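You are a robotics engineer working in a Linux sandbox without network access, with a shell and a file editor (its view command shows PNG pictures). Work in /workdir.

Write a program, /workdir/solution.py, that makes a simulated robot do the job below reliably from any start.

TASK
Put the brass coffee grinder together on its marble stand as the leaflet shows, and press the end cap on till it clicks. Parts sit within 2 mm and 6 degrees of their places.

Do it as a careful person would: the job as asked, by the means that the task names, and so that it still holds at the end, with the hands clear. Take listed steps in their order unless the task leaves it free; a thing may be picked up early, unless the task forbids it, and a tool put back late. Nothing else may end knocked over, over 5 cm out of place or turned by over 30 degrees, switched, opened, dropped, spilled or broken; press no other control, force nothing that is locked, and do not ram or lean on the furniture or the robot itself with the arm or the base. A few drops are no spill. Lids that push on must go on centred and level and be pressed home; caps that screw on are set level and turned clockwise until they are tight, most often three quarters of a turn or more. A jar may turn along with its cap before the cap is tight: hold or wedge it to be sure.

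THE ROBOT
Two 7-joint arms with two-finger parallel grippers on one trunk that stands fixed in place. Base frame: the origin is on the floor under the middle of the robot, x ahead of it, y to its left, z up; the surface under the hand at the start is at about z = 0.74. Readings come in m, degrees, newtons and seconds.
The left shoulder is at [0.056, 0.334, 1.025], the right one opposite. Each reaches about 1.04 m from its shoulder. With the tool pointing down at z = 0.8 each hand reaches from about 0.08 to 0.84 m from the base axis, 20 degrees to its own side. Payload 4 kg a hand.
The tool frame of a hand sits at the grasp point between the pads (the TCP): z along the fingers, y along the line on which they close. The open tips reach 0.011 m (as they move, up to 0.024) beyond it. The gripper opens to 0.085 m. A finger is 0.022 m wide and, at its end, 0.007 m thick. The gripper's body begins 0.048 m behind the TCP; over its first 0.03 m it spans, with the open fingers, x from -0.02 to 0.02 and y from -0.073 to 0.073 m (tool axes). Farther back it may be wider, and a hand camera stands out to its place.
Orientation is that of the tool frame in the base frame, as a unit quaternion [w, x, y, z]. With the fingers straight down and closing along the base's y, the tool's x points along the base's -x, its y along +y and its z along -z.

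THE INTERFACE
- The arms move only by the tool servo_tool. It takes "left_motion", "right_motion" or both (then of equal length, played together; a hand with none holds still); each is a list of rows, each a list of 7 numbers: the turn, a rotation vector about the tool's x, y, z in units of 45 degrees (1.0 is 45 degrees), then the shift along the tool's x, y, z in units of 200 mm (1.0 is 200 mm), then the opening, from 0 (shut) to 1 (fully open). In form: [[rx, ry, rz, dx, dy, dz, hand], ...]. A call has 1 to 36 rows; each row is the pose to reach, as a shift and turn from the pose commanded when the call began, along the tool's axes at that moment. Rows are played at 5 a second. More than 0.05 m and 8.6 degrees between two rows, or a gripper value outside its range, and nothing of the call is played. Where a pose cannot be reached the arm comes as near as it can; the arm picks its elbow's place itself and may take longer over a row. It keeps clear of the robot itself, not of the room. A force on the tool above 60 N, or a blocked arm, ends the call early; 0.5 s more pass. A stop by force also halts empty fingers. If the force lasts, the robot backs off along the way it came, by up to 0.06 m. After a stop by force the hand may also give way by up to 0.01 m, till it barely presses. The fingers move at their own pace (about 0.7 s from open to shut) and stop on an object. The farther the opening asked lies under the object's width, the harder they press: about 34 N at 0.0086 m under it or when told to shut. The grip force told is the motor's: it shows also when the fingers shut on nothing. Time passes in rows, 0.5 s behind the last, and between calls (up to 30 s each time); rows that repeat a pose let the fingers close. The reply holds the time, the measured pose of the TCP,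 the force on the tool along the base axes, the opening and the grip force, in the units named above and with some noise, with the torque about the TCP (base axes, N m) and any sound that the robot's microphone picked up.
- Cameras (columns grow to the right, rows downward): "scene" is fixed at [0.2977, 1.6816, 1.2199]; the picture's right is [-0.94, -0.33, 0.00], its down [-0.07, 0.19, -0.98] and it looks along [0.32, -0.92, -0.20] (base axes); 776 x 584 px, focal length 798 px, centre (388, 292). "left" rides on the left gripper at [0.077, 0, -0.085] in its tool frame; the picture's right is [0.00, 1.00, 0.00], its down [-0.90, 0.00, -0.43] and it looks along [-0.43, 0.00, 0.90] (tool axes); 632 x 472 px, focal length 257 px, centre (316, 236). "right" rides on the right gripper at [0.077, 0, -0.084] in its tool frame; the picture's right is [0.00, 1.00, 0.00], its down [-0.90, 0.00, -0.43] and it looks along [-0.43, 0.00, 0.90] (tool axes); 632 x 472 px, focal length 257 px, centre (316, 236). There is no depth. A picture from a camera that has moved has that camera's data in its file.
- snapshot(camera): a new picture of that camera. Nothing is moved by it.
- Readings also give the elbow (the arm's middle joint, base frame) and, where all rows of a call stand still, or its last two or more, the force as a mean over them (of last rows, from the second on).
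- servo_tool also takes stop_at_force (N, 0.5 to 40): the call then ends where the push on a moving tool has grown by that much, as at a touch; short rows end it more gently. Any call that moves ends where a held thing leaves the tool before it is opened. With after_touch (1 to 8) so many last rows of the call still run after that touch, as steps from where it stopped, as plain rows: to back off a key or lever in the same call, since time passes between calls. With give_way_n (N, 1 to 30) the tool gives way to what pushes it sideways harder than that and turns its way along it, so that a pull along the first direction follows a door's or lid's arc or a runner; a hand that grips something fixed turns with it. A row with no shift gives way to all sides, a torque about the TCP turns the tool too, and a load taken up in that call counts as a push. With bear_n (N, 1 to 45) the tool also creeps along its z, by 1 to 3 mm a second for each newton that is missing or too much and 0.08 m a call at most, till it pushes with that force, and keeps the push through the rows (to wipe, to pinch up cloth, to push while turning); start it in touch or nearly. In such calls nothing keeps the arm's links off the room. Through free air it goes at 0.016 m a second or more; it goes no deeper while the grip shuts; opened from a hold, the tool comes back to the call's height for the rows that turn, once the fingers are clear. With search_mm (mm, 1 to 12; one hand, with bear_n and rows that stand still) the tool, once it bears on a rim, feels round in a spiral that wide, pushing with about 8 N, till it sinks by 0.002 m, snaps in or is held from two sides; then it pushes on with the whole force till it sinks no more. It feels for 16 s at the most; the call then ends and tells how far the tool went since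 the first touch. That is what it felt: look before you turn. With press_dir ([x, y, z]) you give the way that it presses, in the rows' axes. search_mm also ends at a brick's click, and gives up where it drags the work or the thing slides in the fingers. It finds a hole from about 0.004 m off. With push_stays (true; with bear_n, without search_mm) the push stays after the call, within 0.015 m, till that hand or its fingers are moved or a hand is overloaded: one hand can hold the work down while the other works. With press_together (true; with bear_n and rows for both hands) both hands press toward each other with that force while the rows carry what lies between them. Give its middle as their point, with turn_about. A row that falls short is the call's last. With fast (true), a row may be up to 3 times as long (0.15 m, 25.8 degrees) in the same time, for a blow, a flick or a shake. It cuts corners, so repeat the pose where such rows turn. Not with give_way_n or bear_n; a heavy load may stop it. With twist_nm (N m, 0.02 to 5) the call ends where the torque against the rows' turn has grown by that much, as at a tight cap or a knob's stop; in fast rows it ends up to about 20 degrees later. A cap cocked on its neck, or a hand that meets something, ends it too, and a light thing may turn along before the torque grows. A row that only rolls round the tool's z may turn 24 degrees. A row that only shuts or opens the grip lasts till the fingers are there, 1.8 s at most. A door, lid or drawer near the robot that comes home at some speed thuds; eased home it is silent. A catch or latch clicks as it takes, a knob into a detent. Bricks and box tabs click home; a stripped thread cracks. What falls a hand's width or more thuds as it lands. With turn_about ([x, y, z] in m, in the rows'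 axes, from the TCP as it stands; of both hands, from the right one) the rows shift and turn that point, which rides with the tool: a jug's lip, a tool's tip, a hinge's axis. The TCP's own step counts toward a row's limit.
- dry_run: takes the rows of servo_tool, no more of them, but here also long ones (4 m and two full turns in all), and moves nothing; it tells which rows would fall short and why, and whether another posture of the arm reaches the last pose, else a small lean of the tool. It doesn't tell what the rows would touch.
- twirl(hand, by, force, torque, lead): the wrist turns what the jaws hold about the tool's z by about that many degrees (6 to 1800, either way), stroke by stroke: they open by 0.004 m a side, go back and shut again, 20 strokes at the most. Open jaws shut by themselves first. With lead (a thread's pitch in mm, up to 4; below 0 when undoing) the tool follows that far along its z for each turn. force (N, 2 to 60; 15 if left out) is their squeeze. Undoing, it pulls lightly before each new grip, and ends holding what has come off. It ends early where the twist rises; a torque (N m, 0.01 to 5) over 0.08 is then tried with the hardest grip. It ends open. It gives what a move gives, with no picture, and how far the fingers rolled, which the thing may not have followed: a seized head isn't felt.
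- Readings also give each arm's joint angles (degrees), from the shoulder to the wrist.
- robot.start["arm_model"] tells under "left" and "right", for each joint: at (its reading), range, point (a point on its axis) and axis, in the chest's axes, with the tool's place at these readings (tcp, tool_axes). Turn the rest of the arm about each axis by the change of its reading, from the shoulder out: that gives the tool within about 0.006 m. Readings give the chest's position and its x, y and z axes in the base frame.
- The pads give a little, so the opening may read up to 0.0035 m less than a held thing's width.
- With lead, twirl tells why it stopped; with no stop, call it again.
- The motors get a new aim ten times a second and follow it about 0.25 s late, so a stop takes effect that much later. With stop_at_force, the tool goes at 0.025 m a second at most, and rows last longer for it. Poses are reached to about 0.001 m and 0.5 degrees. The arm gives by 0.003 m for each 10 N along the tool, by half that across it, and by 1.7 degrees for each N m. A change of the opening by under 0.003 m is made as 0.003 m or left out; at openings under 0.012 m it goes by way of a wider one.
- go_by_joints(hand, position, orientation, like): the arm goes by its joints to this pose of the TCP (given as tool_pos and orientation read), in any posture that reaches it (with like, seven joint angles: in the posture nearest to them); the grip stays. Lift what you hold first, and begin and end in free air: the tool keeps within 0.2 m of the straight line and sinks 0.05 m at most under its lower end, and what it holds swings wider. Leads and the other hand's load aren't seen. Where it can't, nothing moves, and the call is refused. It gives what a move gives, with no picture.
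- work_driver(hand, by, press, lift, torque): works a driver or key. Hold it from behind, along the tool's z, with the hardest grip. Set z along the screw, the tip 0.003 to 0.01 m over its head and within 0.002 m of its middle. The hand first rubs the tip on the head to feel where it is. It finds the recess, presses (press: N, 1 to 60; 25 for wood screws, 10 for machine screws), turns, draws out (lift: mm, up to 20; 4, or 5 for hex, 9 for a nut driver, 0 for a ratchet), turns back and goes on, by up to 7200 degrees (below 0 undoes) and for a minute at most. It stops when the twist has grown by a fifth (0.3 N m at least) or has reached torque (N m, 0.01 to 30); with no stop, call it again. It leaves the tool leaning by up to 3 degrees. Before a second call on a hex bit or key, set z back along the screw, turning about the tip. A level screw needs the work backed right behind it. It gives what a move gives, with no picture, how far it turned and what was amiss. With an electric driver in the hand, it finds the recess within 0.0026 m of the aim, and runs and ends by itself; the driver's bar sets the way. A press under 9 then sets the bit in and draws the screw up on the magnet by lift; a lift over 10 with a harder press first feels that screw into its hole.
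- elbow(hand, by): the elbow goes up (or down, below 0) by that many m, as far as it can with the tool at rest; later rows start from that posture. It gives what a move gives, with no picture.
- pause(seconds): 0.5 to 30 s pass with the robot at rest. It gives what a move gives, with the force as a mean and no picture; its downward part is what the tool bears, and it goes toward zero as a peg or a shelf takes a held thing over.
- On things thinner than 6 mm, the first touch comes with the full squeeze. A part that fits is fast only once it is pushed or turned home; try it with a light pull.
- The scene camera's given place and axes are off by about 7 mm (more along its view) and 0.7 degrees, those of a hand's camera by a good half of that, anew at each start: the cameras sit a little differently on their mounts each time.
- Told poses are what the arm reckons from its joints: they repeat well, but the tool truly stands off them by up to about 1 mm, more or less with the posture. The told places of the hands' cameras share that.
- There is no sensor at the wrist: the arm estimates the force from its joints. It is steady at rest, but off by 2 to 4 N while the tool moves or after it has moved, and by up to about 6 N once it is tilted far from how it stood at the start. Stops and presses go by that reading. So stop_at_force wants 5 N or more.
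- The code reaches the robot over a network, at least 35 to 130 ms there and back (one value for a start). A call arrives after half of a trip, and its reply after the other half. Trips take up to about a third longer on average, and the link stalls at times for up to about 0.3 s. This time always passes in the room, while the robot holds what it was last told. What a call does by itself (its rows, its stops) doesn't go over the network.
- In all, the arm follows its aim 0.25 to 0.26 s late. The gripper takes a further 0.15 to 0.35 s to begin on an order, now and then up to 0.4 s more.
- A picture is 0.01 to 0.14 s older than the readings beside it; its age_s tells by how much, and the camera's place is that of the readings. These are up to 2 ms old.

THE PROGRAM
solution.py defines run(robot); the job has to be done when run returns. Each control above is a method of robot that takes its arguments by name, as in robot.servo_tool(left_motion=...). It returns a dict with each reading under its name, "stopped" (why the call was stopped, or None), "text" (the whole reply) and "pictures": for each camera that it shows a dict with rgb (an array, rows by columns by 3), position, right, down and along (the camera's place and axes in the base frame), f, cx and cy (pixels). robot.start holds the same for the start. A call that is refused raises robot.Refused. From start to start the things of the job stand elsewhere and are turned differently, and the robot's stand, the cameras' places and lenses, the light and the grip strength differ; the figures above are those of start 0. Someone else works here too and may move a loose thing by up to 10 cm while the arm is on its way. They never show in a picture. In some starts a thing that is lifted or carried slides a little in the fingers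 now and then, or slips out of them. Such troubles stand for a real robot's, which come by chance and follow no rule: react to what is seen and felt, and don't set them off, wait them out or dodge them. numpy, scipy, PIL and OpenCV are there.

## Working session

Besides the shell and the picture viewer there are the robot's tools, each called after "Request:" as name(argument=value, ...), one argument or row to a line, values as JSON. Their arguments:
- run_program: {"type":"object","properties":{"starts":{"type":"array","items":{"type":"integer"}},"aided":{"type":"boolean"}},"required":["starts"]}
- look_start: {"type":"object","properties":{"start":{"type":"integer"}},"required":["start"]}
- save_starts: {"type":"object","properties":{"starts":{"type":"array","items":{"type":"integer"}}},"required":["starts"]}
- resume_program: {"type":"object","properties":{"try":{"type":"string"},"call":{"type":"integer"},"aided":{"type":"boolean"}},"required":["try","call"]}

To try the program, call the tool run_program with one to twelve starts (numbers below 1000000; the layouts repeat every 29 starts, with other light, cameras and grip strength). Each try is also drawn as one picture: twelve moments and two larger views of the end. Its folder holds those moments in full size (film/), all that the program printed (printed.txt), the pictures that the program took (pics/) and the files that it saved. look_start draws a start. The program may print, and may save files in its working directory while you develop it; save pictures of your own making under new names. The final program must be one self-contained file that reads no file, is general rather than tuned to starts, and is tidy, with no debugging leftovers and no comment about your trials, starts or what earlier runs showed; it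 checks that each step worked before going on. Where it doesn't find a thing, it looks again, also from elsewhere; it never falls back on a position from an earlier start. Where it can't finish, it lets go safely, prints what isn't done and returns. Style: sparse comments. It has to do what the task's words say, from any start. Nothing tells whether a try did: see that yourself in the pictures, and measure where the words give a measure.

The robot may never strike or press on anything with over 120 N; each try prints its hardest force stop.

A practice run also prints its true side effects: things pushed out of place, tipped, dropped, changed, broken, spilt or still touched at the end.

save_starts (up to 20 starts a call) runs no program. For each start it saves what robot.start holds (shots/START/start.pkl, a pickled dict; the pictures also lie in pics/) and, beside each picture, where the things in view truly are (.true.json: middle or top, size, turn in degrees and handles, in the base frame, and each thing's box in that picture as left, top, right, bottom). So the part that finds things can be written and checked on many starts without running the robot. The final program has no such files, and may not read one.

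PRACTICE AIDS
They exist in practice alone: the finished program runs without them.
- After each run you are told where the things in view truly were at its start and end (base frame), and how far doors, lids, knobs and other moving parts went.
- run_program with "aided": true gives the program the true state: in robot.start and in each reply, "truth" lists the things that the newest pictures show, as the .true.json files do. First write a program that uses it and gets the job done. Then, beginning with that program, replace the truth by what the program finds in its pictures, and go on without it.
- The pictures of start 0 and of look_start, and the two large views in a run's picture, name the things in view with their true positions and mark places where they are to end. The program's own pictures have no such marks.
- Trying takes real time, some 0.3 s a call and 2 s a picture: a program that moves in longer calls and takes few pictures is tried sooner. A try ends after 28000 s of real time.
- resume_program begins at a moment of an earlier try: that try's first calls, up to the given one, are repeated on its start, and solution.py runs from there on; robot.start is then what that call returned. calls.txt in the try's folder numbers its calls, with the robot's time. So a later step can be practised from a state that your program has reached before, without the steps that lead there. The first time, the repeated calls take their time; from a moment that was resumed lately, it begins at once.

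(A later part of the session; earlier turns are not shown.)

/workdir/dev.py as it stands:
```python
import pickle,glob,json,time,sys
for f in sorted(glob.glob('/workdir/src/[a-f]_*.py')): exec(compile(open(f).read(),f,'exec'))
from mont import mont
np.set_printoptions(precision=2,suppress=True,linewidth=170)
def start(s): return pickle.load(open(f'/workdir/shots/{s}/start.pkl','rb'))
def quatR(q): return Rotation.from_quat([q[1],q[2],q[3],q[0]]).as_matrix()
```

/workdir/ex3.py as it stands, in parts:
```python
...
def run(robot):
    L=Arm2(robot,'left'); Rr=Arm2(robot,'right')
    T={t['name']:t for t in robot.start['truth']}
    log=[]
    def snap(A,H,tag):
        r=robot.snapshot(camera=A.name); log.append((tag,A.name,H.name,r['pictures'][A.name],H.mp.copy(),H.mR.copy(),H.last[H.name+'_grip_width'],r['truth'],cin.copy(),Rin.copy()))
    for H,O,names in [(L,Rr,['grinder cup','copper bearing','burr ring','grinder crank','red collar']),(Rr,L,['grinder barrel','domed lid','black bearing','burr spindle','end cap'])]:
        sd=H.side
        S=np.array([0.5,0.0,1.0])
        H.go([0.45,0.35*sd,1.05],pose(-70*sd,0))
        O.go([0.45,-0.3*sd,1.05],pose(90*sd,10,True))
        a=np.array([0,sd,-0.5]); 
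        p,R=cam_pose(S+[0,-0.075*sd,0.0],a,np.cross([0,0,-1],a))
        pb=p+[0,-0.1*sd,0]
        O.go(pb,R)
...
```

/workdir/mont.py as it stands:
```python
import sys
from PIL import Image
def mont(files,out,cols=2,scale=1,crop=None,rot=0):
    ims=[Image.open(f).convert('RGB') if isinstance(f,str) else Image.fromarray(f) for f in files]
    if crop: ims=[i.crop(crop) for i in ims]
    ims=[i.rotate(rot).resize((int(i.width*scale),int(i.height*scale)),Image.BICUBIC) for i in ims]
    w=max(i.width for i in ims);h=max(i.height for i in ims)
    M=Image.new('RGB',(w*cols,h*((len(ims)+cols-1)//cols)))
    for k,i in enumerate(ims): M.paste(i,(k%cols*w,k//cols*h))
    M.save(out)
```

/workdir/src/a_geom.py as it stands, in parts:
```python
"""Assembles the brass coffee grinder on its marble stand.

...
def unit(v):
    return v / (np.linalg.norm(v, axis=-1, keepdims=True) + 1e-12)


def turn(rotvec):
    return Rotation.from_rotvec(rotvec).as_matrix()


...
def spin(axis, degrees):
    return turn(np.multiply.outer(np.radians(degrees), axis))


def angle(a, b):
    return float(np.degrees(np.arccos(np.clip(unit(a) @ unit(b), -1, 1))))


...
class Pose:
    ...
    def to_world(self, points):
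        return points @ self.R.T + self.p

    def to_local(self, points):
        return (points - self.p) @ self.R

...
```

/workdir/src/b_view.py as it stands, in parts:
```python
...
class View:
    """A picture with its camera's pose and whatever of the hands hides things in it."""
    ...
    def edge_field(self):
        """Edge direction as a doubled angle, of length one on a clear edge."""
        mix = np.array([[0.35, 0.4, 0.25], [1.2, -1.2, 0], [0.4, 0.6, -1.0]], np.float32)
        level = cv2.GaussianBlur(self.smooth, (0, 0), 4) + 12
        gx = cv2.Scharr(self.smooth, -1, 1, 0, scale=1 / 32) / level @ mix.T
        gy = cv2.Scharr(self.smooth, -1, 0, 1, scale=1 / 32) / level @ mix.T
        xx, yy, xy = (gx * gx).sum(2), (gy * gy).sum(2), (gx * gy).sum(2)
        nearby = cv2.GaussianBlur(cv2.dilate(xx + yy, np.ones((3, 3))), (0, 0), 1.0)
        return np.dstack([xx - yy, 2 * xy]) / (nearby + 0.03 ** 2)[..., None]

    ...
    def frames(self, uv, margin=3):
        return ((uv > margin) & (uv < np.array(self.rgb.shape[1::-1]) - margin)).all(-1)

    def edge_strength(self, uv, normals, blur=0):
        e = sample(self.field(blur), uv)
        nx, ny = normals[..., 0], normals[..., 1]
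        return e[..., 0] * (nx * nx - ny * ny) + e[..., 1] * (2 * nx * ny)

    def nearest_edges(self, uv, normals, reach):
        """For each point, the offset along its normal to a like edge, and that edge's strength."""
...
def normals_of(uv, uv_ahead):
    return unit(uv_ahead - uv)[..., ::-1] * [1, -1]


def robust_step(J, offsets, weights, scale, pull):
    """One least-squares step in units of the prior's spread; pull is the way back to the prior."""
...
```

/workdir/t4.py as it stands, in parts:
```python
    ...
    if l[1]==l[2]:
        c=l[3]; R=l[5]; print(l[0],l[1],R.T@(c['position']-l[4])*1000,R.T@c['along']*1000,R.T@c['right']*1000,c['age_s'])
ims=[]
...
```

View /tmp/a.png

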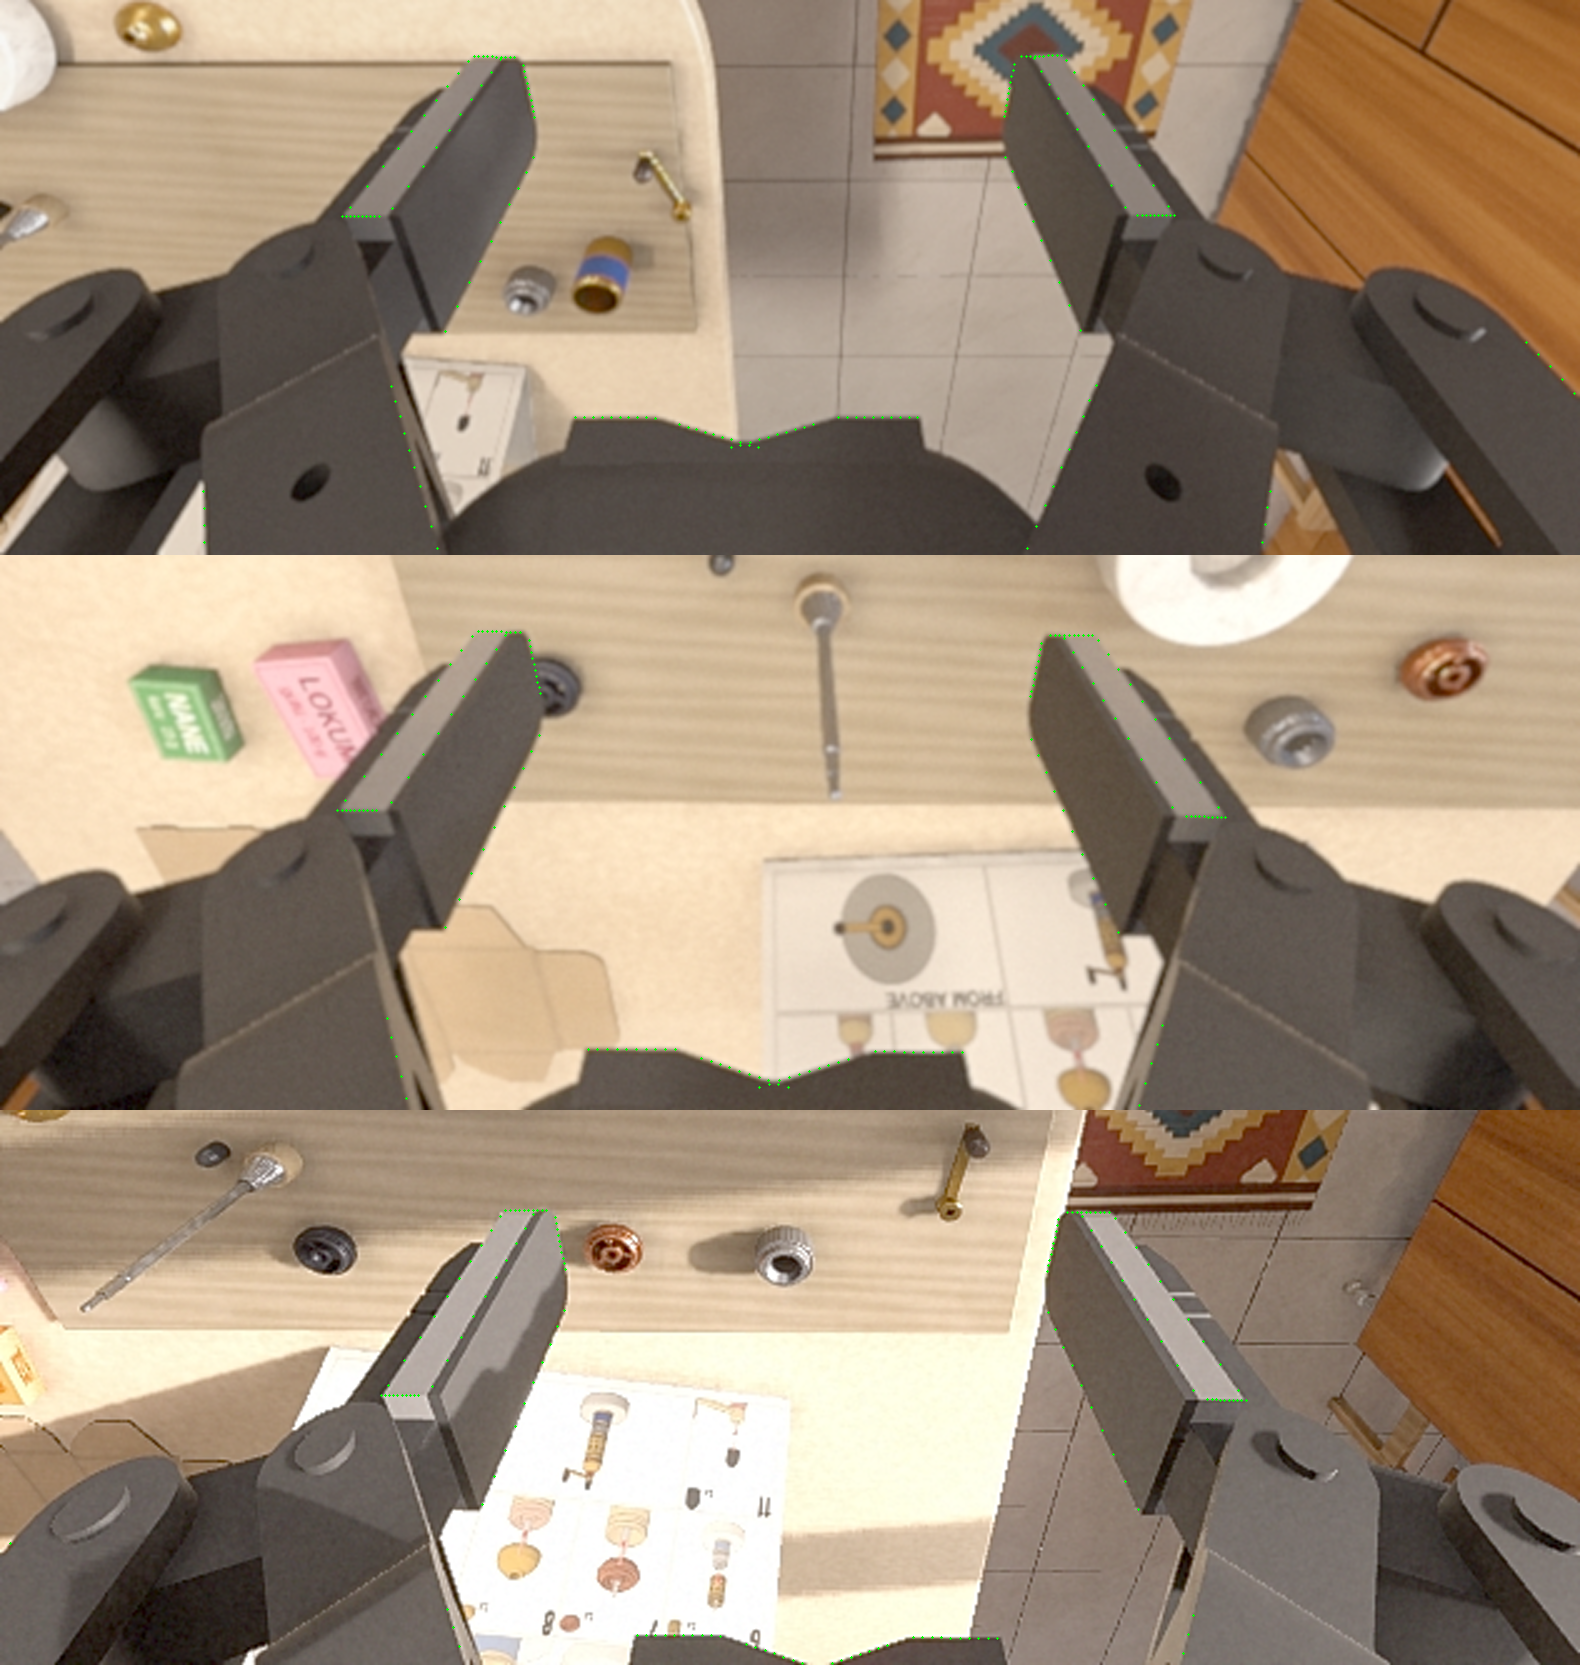

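View /tmp/b.png

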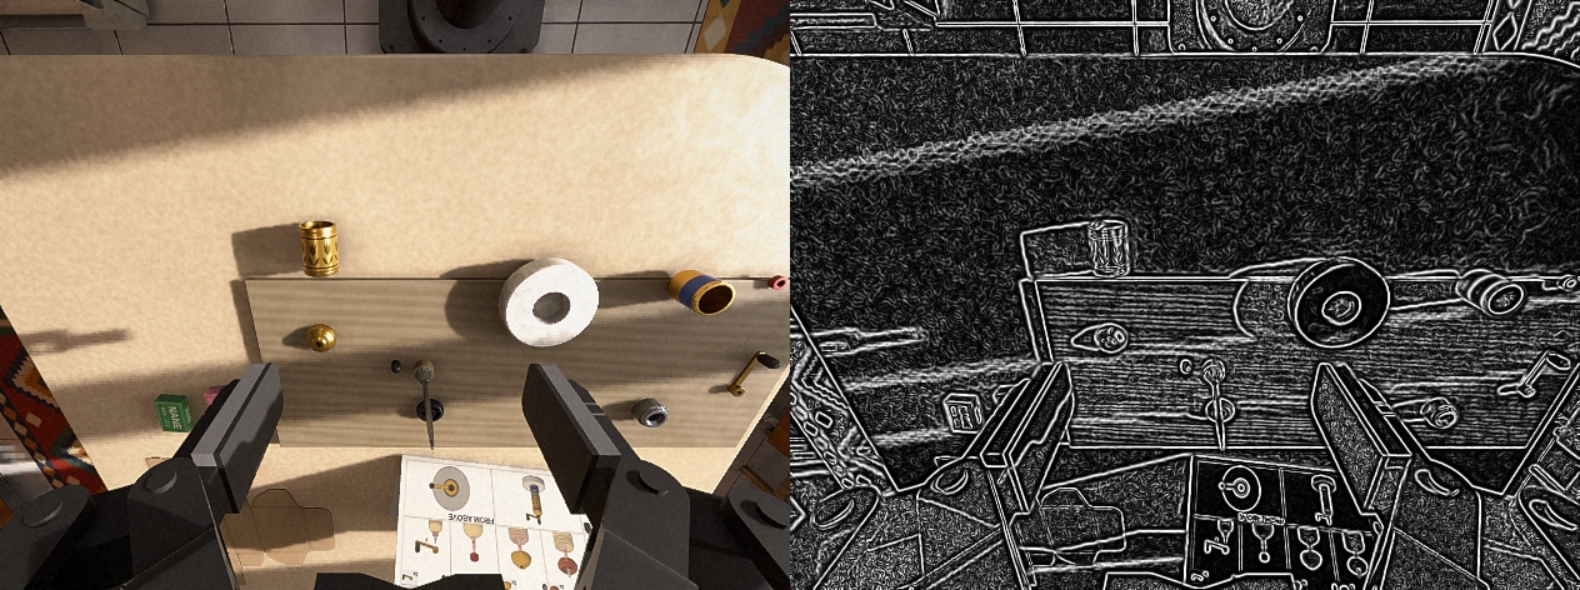

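```bash
cd /workdir; python3 - <<'E'
s=open('src/b_view.py').read()
s=s.replace("0.03 ** 2","0.04 ** 2")
open('src/b_view.py','w').write(s)
E
cat > src/c_shapes.py <<'E'
# Shapes, given in mm

class Lathe:
    """A solid of revolution; its (radius, height) profile runs anticlockwise."""
    CELL = 0.2 * MM

    def __init__(self, profile, painted=(), at=(0, 0, 0)):
        self.profile, self.at = np.array(profile, float) * MM, np.array(at, float) * MM
        self.painted = np.array(painted, float).reshape(-1, 2) * MM
        self.sides = np.roll(self.profile, -1, 0) - self.profile
        self.faces = unit(self.sides)[:, ::-1] * [1, -1]
        radius, (low, high) = self.profile[:, 0].max(), (self.profile[:, 1].min(), self.profile[:, 1].max())
        self.centre = self.at + [0, 0, (low + high) / 2]
        self.half = np.array([radius, radius, (high - low) / 2])
        self.section = np.zeros((int(high / self.CELL) + 4, int(radius / self.CELL) + 3), np.uint8)
        cv2.fillPoly(self.section, [np.round(self.profile / self.CELL + [0, 1]).astype(np.int32)], 1)
        self.section = cv2.erode(self.section, np.ones((3, 3)))

    def contains(self, points):
        d = (points - self.at) / self.CELL
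        row = np.clip(d[..., 2] + 1.5, 0, self.section.shape[0] - 1).astype(int)
        column = np.minimum(np.hypot(d[..., 0], d[..., 1]) + 0.5, self.section.shape[1] - 1).astype(int)
        return self.section[row, column] > 0

    def outline(self, eye, spacing):
        """Points, tangents and weights of the rims and flanks that may show from the eye."""
        eye = eye - self.at
        reach, azimuth = np.hypot(*eye[:2]) + 1e-9, np.arctan2(eye[1], eye[0])
        rims = [(v, self.faces[i - 1], self.faces[i]) for i, v in enumerate(self.profile) if v[0] > 0]
        rims += [(v, EX[:2], EX[:2]) for v in self.painted]
        out = []
        for (r, z), a, b in rims:
            phi = np.linspace(0, 2 * np.pi, 2 * int(np.pi * r / spacing + 5), endpoint=False)
            ahead, above = reach * np.cos(phi) - r, eye[2] - z
            front_a, front_b = a[0] * ahead + a[1] * above > 0, b[0] * ahead + b[1] * above > 0
            crease = 0.6 if a @ b > 0.999 else 0.5 * np.sqrt(min(1, 1 - a @ b))
            weight = np.where(front_a & front_b, crease, 1.0 * (front_a != front_b))
            c, s = np.cos(phi + azimuth), np.sin(phi + azimuth)
            out.append(np.c_[r * c, r * s, z + 0 * c, -s, c, 0 * c, weight])
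        for (r, z), side, face in zip(self.profile, self.sides, self.faces):
            count = int(np.hypot(*side) / spacing + 0.5)
            cosine = (r - face[1] * (eye[2] - z) / face[0]) / reach if abs(face[0]) > 0.05 else 2
            if count and abs(cosine) < 1 and r + side[0] / 2 > 0:
                t = (np.arange(count)[:, None] + 0.5) / count
                for phi in azimuth + np.arccos(cosine) * np.array([-1, 1]):
                    plane = np.array([[np.cos(phi), np.sin(phi), 0], EZ])
                    out.append(np.c_[([r, z] + t * side) @ plane, np.tile(unit(side) @ plane, (count, 1)), 1 + 0 * t])
        out = np.vstack(out)
        out[:, :3] += self.at
        return out

    def skin(self, spacing):
        """Surface points with their normals."""
        out = []
        for start, side, face in zip(self.profile, self.sides, self.faces):
            count = max(1, int(np.hypot(*side) / spacing + 0.5))
            for r, z in start + (np.arange(count)[:, None] + 0.5) / count * side:
                if r > 0:
                    phi = np.linspace(0, 2 * np.pi, int(2 * np.pi * r / spacing + 2), endpoint=False) + z * 500
                    c, s = np.cos(phi), np.sin(phi)
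                    out.append(np.c_[r * c, r * s, z + 0 * c, face[0] * c, face[0] * s, face[1] + 0 * c])
        return np.vstack(out) + np.r_[self.at, 0, 0, 0]


class Block:
    def __init__(self, low, high):
        low, high = np.array(low, float) * MM, np.array(high, float) * MM
        self.centre, self.half = (low + high) / 2, np.abs(high - low) / 2

    def contains(self, points):
        return (np.abs(points - self.centre) < self.half - 0.2 * MM).all(-1)

    def outline(self, eye, spacing):
        out = []
        for k, sa, sb in itertools.product(range(3), (-1, 1), (-1, 1)):
            along, a, b = np.eye(3)[k], np.eye(3)[k - 1] * sa, np.eye(3)[k - 2] * sb
            middle = self.centre + (a + b) * self.half
            fronts = int((eye - middle) @ a > 0) + int((eye - middle) @ b > 0)
            count = max(1, int(2 * self.half[k] / spacing))
            t = (2 * np.arange(count)[:, None] + 1) / count - 1
            out.append(np.c_[middle + t * along * self.half, np.tile(along, (count, 1)), (0, 1, 0.5)[fronts] + 0 * t])
        return np.vstack(out)

    def skin(self, spacing):
        out = []
        for k, sign in itertools.product(range(3), (-1, 1)):
            counts = np.maximum(1, (2 * self.half / spacing + 0.5).astype(int))
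            axes = [[sign] if i == k else (2 * np.arange(n) + 1) / n - 1 for i, n in enumerate(counts)]
            points = self.centre + np.array(list(itertools.product(*axes))) * self.half
            out.append(np.c_[points, np.tile(sign * np.eye(3)[k], (len(points), 1))])
        return np.vstack(out)


def box_span(origin, directions, centre, half):
    """Where rays enter and leave a box, in lengths of their directions."""
    inverse = 1 / np.where(np.abs(directions) < 1e-9, 1e-9, directions)
    a, b = (centre - half - origin) * inverse, (centre + half - origin) * inverse
    return np.minimum(a, b).max(-1), np.maximum(a, b).min(-1)


class Shape:
    """A part in its own frame: z up its axis, the origin at its foot."""

    def __init__(self, name, *solids):
        self.name, self.solids = name, solids
        self.radius = solids[0].half[0]
        self.height = max(s.centre[2] + s.half[2] for s in solids)
        self.middle = np.array([0, 0, self.height / 2])
        self.hull = np.vstack([s.skin(min(5 * MM, self.radius / 3)) for s in solids])[:, :3]

    def hides(self, points, eye):
        hidden = np.zeros(len(points), bool)
        rays = unit(eye - points)
        for solid in self.solids:
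            enter, leave = box_span(points, rays, solid.centre, solid.half)
            enter = np.maximum(enter, 0.4 * MM)
            met = np.flatnonzero((leave > enter) & ~hidden)
            if len(met):
                t = enter[met, None] + (leave - enter)[met, None] * np.linspace(0, 1, 40) ** 1.5
                hidden[met] = solid.contains(points[met, None] + t[..., None] * rays[met, None]).any(1)
        return hidden

    def outline(self, eye, spacing):
        out = np.vstack([s.outline(eye, spacing) for s in self.solids])
        out = out[out[:, 6] > 0.1]
        return out[~self.hides(out[:, :3], eye)]


E
cat > src/d_parts.py <<'E'
def bearing_solids(bore):
    rim = Lathe([(17, 0), (18.4, 0), (19.4, 1), (19.4, 6), (23, 6), (23, 13), (19.4, 13), (19.4, 15.2),
                 (18.6, 16), (17, 16)])
    return rim, Lathe([(bore, 0), (7.5, 0), (7.5, 16), (bore + 1.4, 16), (bore, 14.6)])


STAND = Shape("marble stand", Lathe(
    [(0, 0), (62, 0), (62, 30), (25.6, 30), (23.6, 28), (23.6, 15), (0, 15)]))
CUP = Shape("cup", Lathe(
    [(0, 0), (21, 0), (23, 2.5), (23, 50), (20, 50), (20, 3), (0, 3)], painted=[(23, 21), (23, 42)]))
BLACK = Shape("black bearing", *bearing_solids(3.6))
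SPINDLE = Shape("spindle", Lathe(
    [(0, 0), (1.8, 0), (3, 1.2), (3, 14), (13, 14), (6, 34), (4, 35), (4, 126), (2.5, 126), (2.5, 147),
     (1.5, 148), (0, 148)]), Block((-2.8, -2.8, 126), (2.8, 2.8, 138.5)))
RING = Shape("burr ring", Lathe(
    [(20, 0), (23, 0), (23, 18), (19.4, 18), (19.4, 23), (18.4, 24), (14.5, 24), (10.5, 18), (14.5, 3.5),
     (20, 3.5)]))
BARREL = Shape("barrel", Lathe([(20, 0), (23, 0), (23, 62), (20, 62)]))
COPPER = Shape("copper bearing", *bearing_solids(4.6))
LID = Shape("lid", Lathe(
    [(20, 0), (23, 0), (23, 4.5), (20, 11), (9.5, 18), (7.5, 21), (4.5, 21), (4.5, 15), (20, 6)]))
COLLAR = Shape("red collar", Lathe([(4.5, 0), (9.5, 0), (9.5, 8), (4.5, 8)]))
CRANK = Shape("crank", Lathe([(3.5, 0), (9, 0), (9, 10), (3.5, 10)]), Block((7, -5, 0), (72, 5, 3)),
              Lathe([(0, 3), (6, 3), (8, 10), (8, 24), (4, 29), (0, 29)], at=(65, 0, 0)))
CAP = Shape("end cap", Lathe([(2.6, 0), (8, 0), (8, 12), (4, 18), (0, 18), (0, 10), (2.6, 10)]))
ORDER = [STAND, CUP, BLACK, SPINDLE, RING, BARREL, COPPER, LID, COLLAR, CRANK, CAP]
BOARD = Shape("board", Block((-165, -415, 0), (165, 415, 12)))
HOLDER = Shape("holder", Lathe([(3.5, 0), (14, 0), (14, 15), (3.5, 15)]))

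# Straight edges of one open finger and the palm, in the tool frame
FINGER_EDGES = np.array([
    [[-11, 42.5, 7.5], [-11, 42.5, -25.5]], [[6.6, 42.5, 11], [-4.6, 42.5, 11]],
    [[9.47, 42.83, 9.25], [9.72, 49.45, 9.03]], [[11, 48.75, 5.8], [11, 48.88, -25.2]],
    [[11, 43.7, 6.3], [11, 43.7, -25.3]], [[11, 44.7, -26.45], [11, 48.9, -26.5]],
    [[16.66, 28.71, -49.53], [17.2, 19.45, -60.34]], [[17.05, 37.7, -57.06], [16.96, 30.33, -65.72]],
    [[10.11, 8.02, -48.29], [10.19, 14.97, -48.32]], [[10.3, 0.6, -50.29], [10.13, 5.81, -48.84]],
    [[11.84, 73.19, -42.65], [11.91, 71.8, -53.08]]]) * MM
MOUNT = Pose([0.0768, 0, -0.0845], spin(EY, -25.46) @ spin(EZ, 90))
FULL_OPEN = 0.085


def fingertip(width):
    """How far the pads reach beyond the TCP at this opening."""
    return np.sqrt(0.0572 ** 2 - (width / 2 - 0.005) ** 2) - 0.0322


def hand_boxes(width):
    """The hand as boxes in the tool frame (centres, half sizes); the first two are the pads."""
    y, z = width / 2 / MM, fingertip(width) / MM
    finger = [(-11, 11, y, y + 7, z - 37.5, z), (-8, 8, y + 7, y + 13, z - 38, z - 4),
              (-19.5, 19.5, y + 1, y + 16, z - 52, z - 37), (-14, 14, y + 10, y + 32, z - 60, z - 38),
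              (-19.5, 19.5, 0.5 * y + 3, 0.7 * y + 42, -92, z - 52)]
    boxes = [b for x0, x1, y0, y1, z0, z1 in finger for b in ((x0, x1, y0, y1, z0, z1), (x0, x1, -y1, -y0, z0, z1))]
    boxes += [(-11, 11, -30, 30, -70, -48), (-19.5, 19.5, -40, 40, -100, -66), (-38, 38, -38, 38, -200, -100),
              (-45, 45, -45, 45, -330, -200), (-53, -30, -18, 18, -119, -83), (30, 76, -46, 46, -166, -140),
              (30, 70, -5, 5, -124, -100), (66, 97, -12, 12, -113, -82)]
    boxes = np.array(boxes).reshape(-1, 3, 2) * MM
    return boxes.mean(2), (boxes[..., 1] - boxes[..., 0]) / 2


E
cat > src/e_fit.py <<'E'
def calibrate(views):
    """The camera's true place on its hand, from pictures of the open fingers."""
    t = np.linspace(0, 1, 10)[:, None]
    edges = np.vstack([FINGER_EDGES, FINGER_EDGES * [1, -1, 1]])
    points = np.vstack([a + t * (b - a) for a, b in edges])
    ahead = points + np.repeat(unit(edges[:, 1] - edges[:, 0]), len(t), 0) * 1e-4
    spread = np.r_[4 * MM * np.ones(3), np.radians([0.3, 0.3, 0.3])]

    def mount(x):
        return MOUNT @ Pose(MOUNT.R.T @ (x * spread)[:3], turn((x * spread)[3:]))

    def project(x, p):
        d = mount(x).to_local(p)
        return d[..., :2] / d[..., 2:] * views[0].f + views[0].centre

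    x = np.zeros(6)
    shifts = np.array(list(itertools.product(*[np.arange(-12, 12.1, 1.25)] * 2, range(-14, 15, 2)))) * MM
    normals = normals_of(project(x, points), project(x, ahead))
    uv = project(x, points[::2] - shifts[:, None])
    x[:3] = shifts[sum(v.edge_strength(uv, normals[::2], 2).mean(1) for v in views).argmax()] / spread[:3]
    for reach in (5, 3, 2, 2, 1.5, 1.5):
        uv = project(x, points)
        normals = normals_of(uv, project(x, ahead))
        J = np.stack([((project(x + 1e-3 * e, points) - uv) * normals).sum(1) * 1e3 for e in np.eye(6)], 1)
        offsets, strength = np.hstack([v.nearest_edges(uv, normals, reach) for v in views])
        weights = strength * np.tile(views[0].frames(uv), len(views))
        x = x + robust_step(np.tile(J, (len(views), 1)), offsets, weights, reach / 5, -x)
    return mount(x), float(np.mean(weights * (np.abs(offsets) < 0.6)))


def in_sight(view, points, others=()):
    """Which points lie in the picture with no hand or other thing before them."""
    seen = view.frames(view.project(points)) & (view.camera.to_local(points)[:, 2] > 0.02)
    for tool, width in view.hands:
        eye, (centres, halves) = tool.to_local(view.camera.p), hand_boxes(width)
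        own = np.linalg.norm(eye - MOUNT.p) < 0.03
        for centre, half in list(zip(centres, halves))[:12 if own else None]:
            enter, leave = box_span(eye, tool.to_local(points) - eye, centre, half + 0.3 * MM)
            seen &= ~((enter < leave) & (enter < 1) & (leave > 0))
    for shape, pose in others:
        seen[seen] = ~shape.hides(pose.to_local(points[seen]), pose.to_local(view.camera.p))
    return seen


def visible_outline(view, shape, pose, others=(), spacing=1.5):
    """World points, picture normals and weights of a part's outline."""
    eye = pose.to_local(view.camera.p)
    out = shape.outline(eye, spacing * np.linalg.norm(eye - shape.middle) / view.f)
    points, tangents = pose.to_world(out[:, :3]), out[:, 3:6] @ pose.R.T
    seen = in_sight(view, points, others)
    points, tangents = points[seen], tangents[seen]
    uv, ahead = view.project(points), view.project(points + 1e-4 * tangents)
    length = np.linalg.norm(ahead - uv, axis=1) * np.linalg.norm(points - view.camera.p, axis=1) / (1e-4 * view.f)
    return points, normals_of(uv, ahead), out[seen, 6] * np.minimum(length, 1)


def freedom(shift, tilt, yaw=0.0, axes=np.eye(3)):
    """The motions a fit may use, one spread each: shifts (mm) and turns (degrees) along the axes."""
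    spreads = np.r_[np.ones(3) * shift * MM, np.radians(np.r_[np.ones(2) * tilt, yaw])]
    return (np.kron(np.eye(2), axes.T) * spreads[:, None])[spreads > 0]


def moved(pose, twist, pivot):
    R = turn(twist[3:])
    return Pose(pivot + R @ (pose.p - pivot) + twist[:3], R @ pose.R)


def support(views, shape, pose, others=()):
    """The share of the outline that lies on edges, for each view that shows enough of it."""
    shares = []
    for view in views:
        points, normals, weights = visible_outline(view, shape, pose, others)
        if weights.sum() > 8:
            offsets, strength = view.nearest_edges(view.project(points), normals, 1.5)
            shares.append(np.average(strength * np.exp(-(offsets / 1.2) ** 2), weights=weights))
    return shares


def fit(views, shape, pose, free, others=(), reaches=(4, 3, 2, 1.5), pivot=None):
    """Pulls a part's outline onto the edges in the views; returns its pose."""
    pivot = shape.middle if pivot is None else pivot
    x = np.zeros(len(free))
    for reach in reaches:
        centre, rows = pose.to_world(pivot), []
        for view in views:
            points, normals, weights = visible_outline(view, shape, pose, others)
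            if len(points):
                uv = view.project(points)
                motion = free[:, None, :3] + np.cross(free[:, None, 3:], points - centre)
                J = ((view.project(points + 1e-3 * motion) - uv) * normals).sum(-1).T * 1e3
                offsets, strength = view.nearest_edges(uv, normals, reach)
                rows.append(np.c_[J, offsets, weights * strength])
        if not rows:
            break
        rows = np.vstack(rows)
        step = robust_step(rows[:, :-2], rows[:, -2], rows[:, -1], reach / 3, -x)
        x, pose = x + step, moved(pose, step @ free, centre)
    return pose


def slide(views, shape, pose, shifts, others=(), blur=1.0):
    """How well the outline meets edges at each of the shifts."""
    total, weight = np.zeros(len(shifts)), 1e-6
    for view in views:
        points, normals, weights = visible_outline(view, shape, pose, others, 2.5)
        if len(points):
            total += view.edge_strength(view.project(points + shifts[:, None]), normals, blur) @ weights
            weight += weights.sum()
    return total / weight


def grid(half, step, axes=np.eye(3)):
    """Shifts within half (mm, for each axis) at the given step (mm)."""
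    spans = [np.arange(-int(h / step), int(h / step) + 1) * step for h in half]
    return np.array(list(itertools.product(*spans))) * MM @ axes.T


E
cat >> dev.py <<'E'
def campose(c): 
    return Pose(c['position'],Rotation.from_matrix(np.array([c['right'],c['down'],c['along']]).T).as_matrix())
NAMES=dict(zip(['marble stand','grinder cup','black bearing','burr spindle','burr ring','grinder barrel','copper bearing','domed lid','red collar','grinder crank','end cap'],ORDER))
def overlay(view,items,scale=4,pad=12,others=(),gamma=0.7,size=None,box=None):
    P=[visible_outline(view,s,p,[o for o in others if o[0] is not s],2.0) for s,p in items]
    uv=np.vstack([view.project(p[0]) for p in P]); w=np.hstack([p[2] for p in P])
    if len(uv)==0: return np.zeros((10,10,3),np.uint8)
    lo=np.maximum(0,uv.min(0)-pad).astype(int); hi=np.minimum(view.rgb.shape[1::-1],uv.max(0)+pad).astype(int)
    if box is not None: lo,hi=np.array(box[:2]),np.array(box[2:])
    if size: scale=size/max(hi-lo)
    im=cv2.resize((255*(view.rgb[lo[1]:hi[1],lo[0]:hi[0]]/255)**gamma).astype(np.uint8),None,fx=scale,fy=scale,interpolation=cv2.INTER_CUBIC)
    for u,ww in zip(uv,w): cv2.circle(im,tuple(np.round(((u-lo+0.5)*scale-0.5)*16).astype(int)),12,(0,255,0) if ww>0.6 else (255,0,255),-1,cv2.LINE_8,4)
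    return im
def label(im,t):
    im=np.ascontiguousarray(im); cv2.putText(im,t,(2,12),0,0.42,(0,0,0),3); cv2.putText(im,t,(2,12),0,0.42,(255,255,255),1); return im
E
cat > t5.py <<'E'
from dev import *
st=start(1); mounts={}
for h in('left','right'):
    mounts[h],q=calibrate([View(st['pictures'][h],MOUNT)]); print(h,(mounts[h].p-MOUNT.p)*1000,q)
log=pickle.load(open('runs/008_start1/log3.pkl','rb'))
ims=[];out=[]
for i in (2,3,4,12,13,14,21,22,25,26,29,30,31,34,35,36,39,40,41):
    l=log[i]; sh=[s for n,s in NAMES.items() if l[0].startswith(n)][0]
    tool=campose(l[3])@MOUNT.inverse(); H=Pose(l[4],l[5])
    v=View(l[3],tool@mounts[l[1]],[(tool,0.085),(H,l[6])])
    Rp=l[5]@l[9]; p0=Pose(l[4]+l[5]@l[8]-Rp@sh.middle,Rp)
    g=grid((3,3,3),0.5); p=p0+g[slide([v],sh,p0,g).argmax()]
    t=time.time(); p=fit([v],sh,p,freedom(2,2,3*(sh is SPINDLE)),reaches=(6,4,3,2)); 
    print(l[0],(p.to_world(sh.middle)-p0.to_world(sh.middle))*1000,angle(p.axis,p0.axis),support([v],sh,p),time.time()-t)
    ims.append(label(overlay(v,[(sh,p)],size=520),l[0]))
mont(ims[:9],'/tmp/a.png',3);mont(ims[9:18],'/tmp/b.png',3)
E
python3 t5.py
```

```text
left [-5.54 -0.07 -0.43] 0.7478376319571819
right [-3.53 -1.19  5.6 ] 0.638127238107855
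grinder cup 0 0 0 [-0.24 -0.67  1.74] 1.1986470195185217 [np.float64(0.5671684464340919)] 0.03935670852661133
grinder cup 55 0 0 [ 0.62 -0.12 -2.18] 0.877913028242739 [np.float64(0.464828417919527)] 0.0396730899810791
grinder cup -45 0 0 [ 0.   -1.81 -0.15] 0.5363917934664635 [np.float64(0.5218904311048886)] 0.04160451889038086
burr ring 0 0 0 [ 0.84  0.7  -1.89] 0.18202738150495432 [np.float64(0.48666283407376276)] 0.035135746002197266
burr ring 55 0 0 [ 0.71 -0.1  -1.45] 0.4107222780391017 [np.float64(0.3972274689740365)] 0.04791975021362305
burr ring -45 0 0 [ 0.29  0.9  -2.24] 1.0238503873296916 [np.float64(0.4359127109235221)] 0.053044795989990234
red collar 0 0 0 [ 0.16  0.13 -0.36] 0.717850865207995 [np.float64(0.8242605209904568)] 0.015114307403564453
red collar 55 0 0 [ 0.1   0.87 -0.47] 1.5506267647510172 [np.float64(0.4333556428651161)] 0.019908666610717773
grinder barrel 0 0 0 [ 1.6  -1.56  0.98] 0.8729805758486636 [np.float64(0.6462883349796561)] 0.025339365005493164
grinder barrel 55 0 0 [ 1.63 -2.19  0.46] 0.41381923793495956 [np.float64(0.5380914299312473)] 0.033785343170166016
domed lid 0 0 0 [ 1.41 -3.37  1.9 ] 0.39512451001787285 [np.float64(0.44374190679764214)] 0.029897451400756836
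domed lid 55 0 0 [ 2.22 -4.3   2.06] 0.2613975983410442 [np.float64(0.4373425041175567)] 0.032126426696777344
domed lid -45 0 0 [ 1.46 -1.46  1.31] 1.579733179707641 [np.float64(0.45054201116627207)] 0.036339521408081055
black bearing 0 0 0 [ 1.88 -2.26  0.18] 0.1171988271204432 [np.float64(0.48192163271044924)] 0.04704093933105469
black bearing 55 0 0 [ 1.28 -1.55  0.59] 1.3264066340133676 [np.float64(0.34994535608281113)] 0.05881214141845703
black bearing -45 0 0 [ 1.33 -2.81  0.85] 1.1178170589832122 [np.float64(0.35229142673586344)] 0.059400081634521484
burr spindle 0 0.06 0 [ 2.45 -2.49  1.42] 0.48953660919078096 [np.float64(0.5874926058481245)] 0.03630423545837402
burr spindle 0 -0.06 0 [ 1.7  -1.37  1.  ] 0.5823121612633209 [np.float64(0.5266317132823494)] 0.03866219520568848
burr spindle 0 -0.06 45 [ 1.58 -2.22  0.49] 1.2153728689071939 [np.float64(0.5443210380990391)] 0.038095712661743164
```

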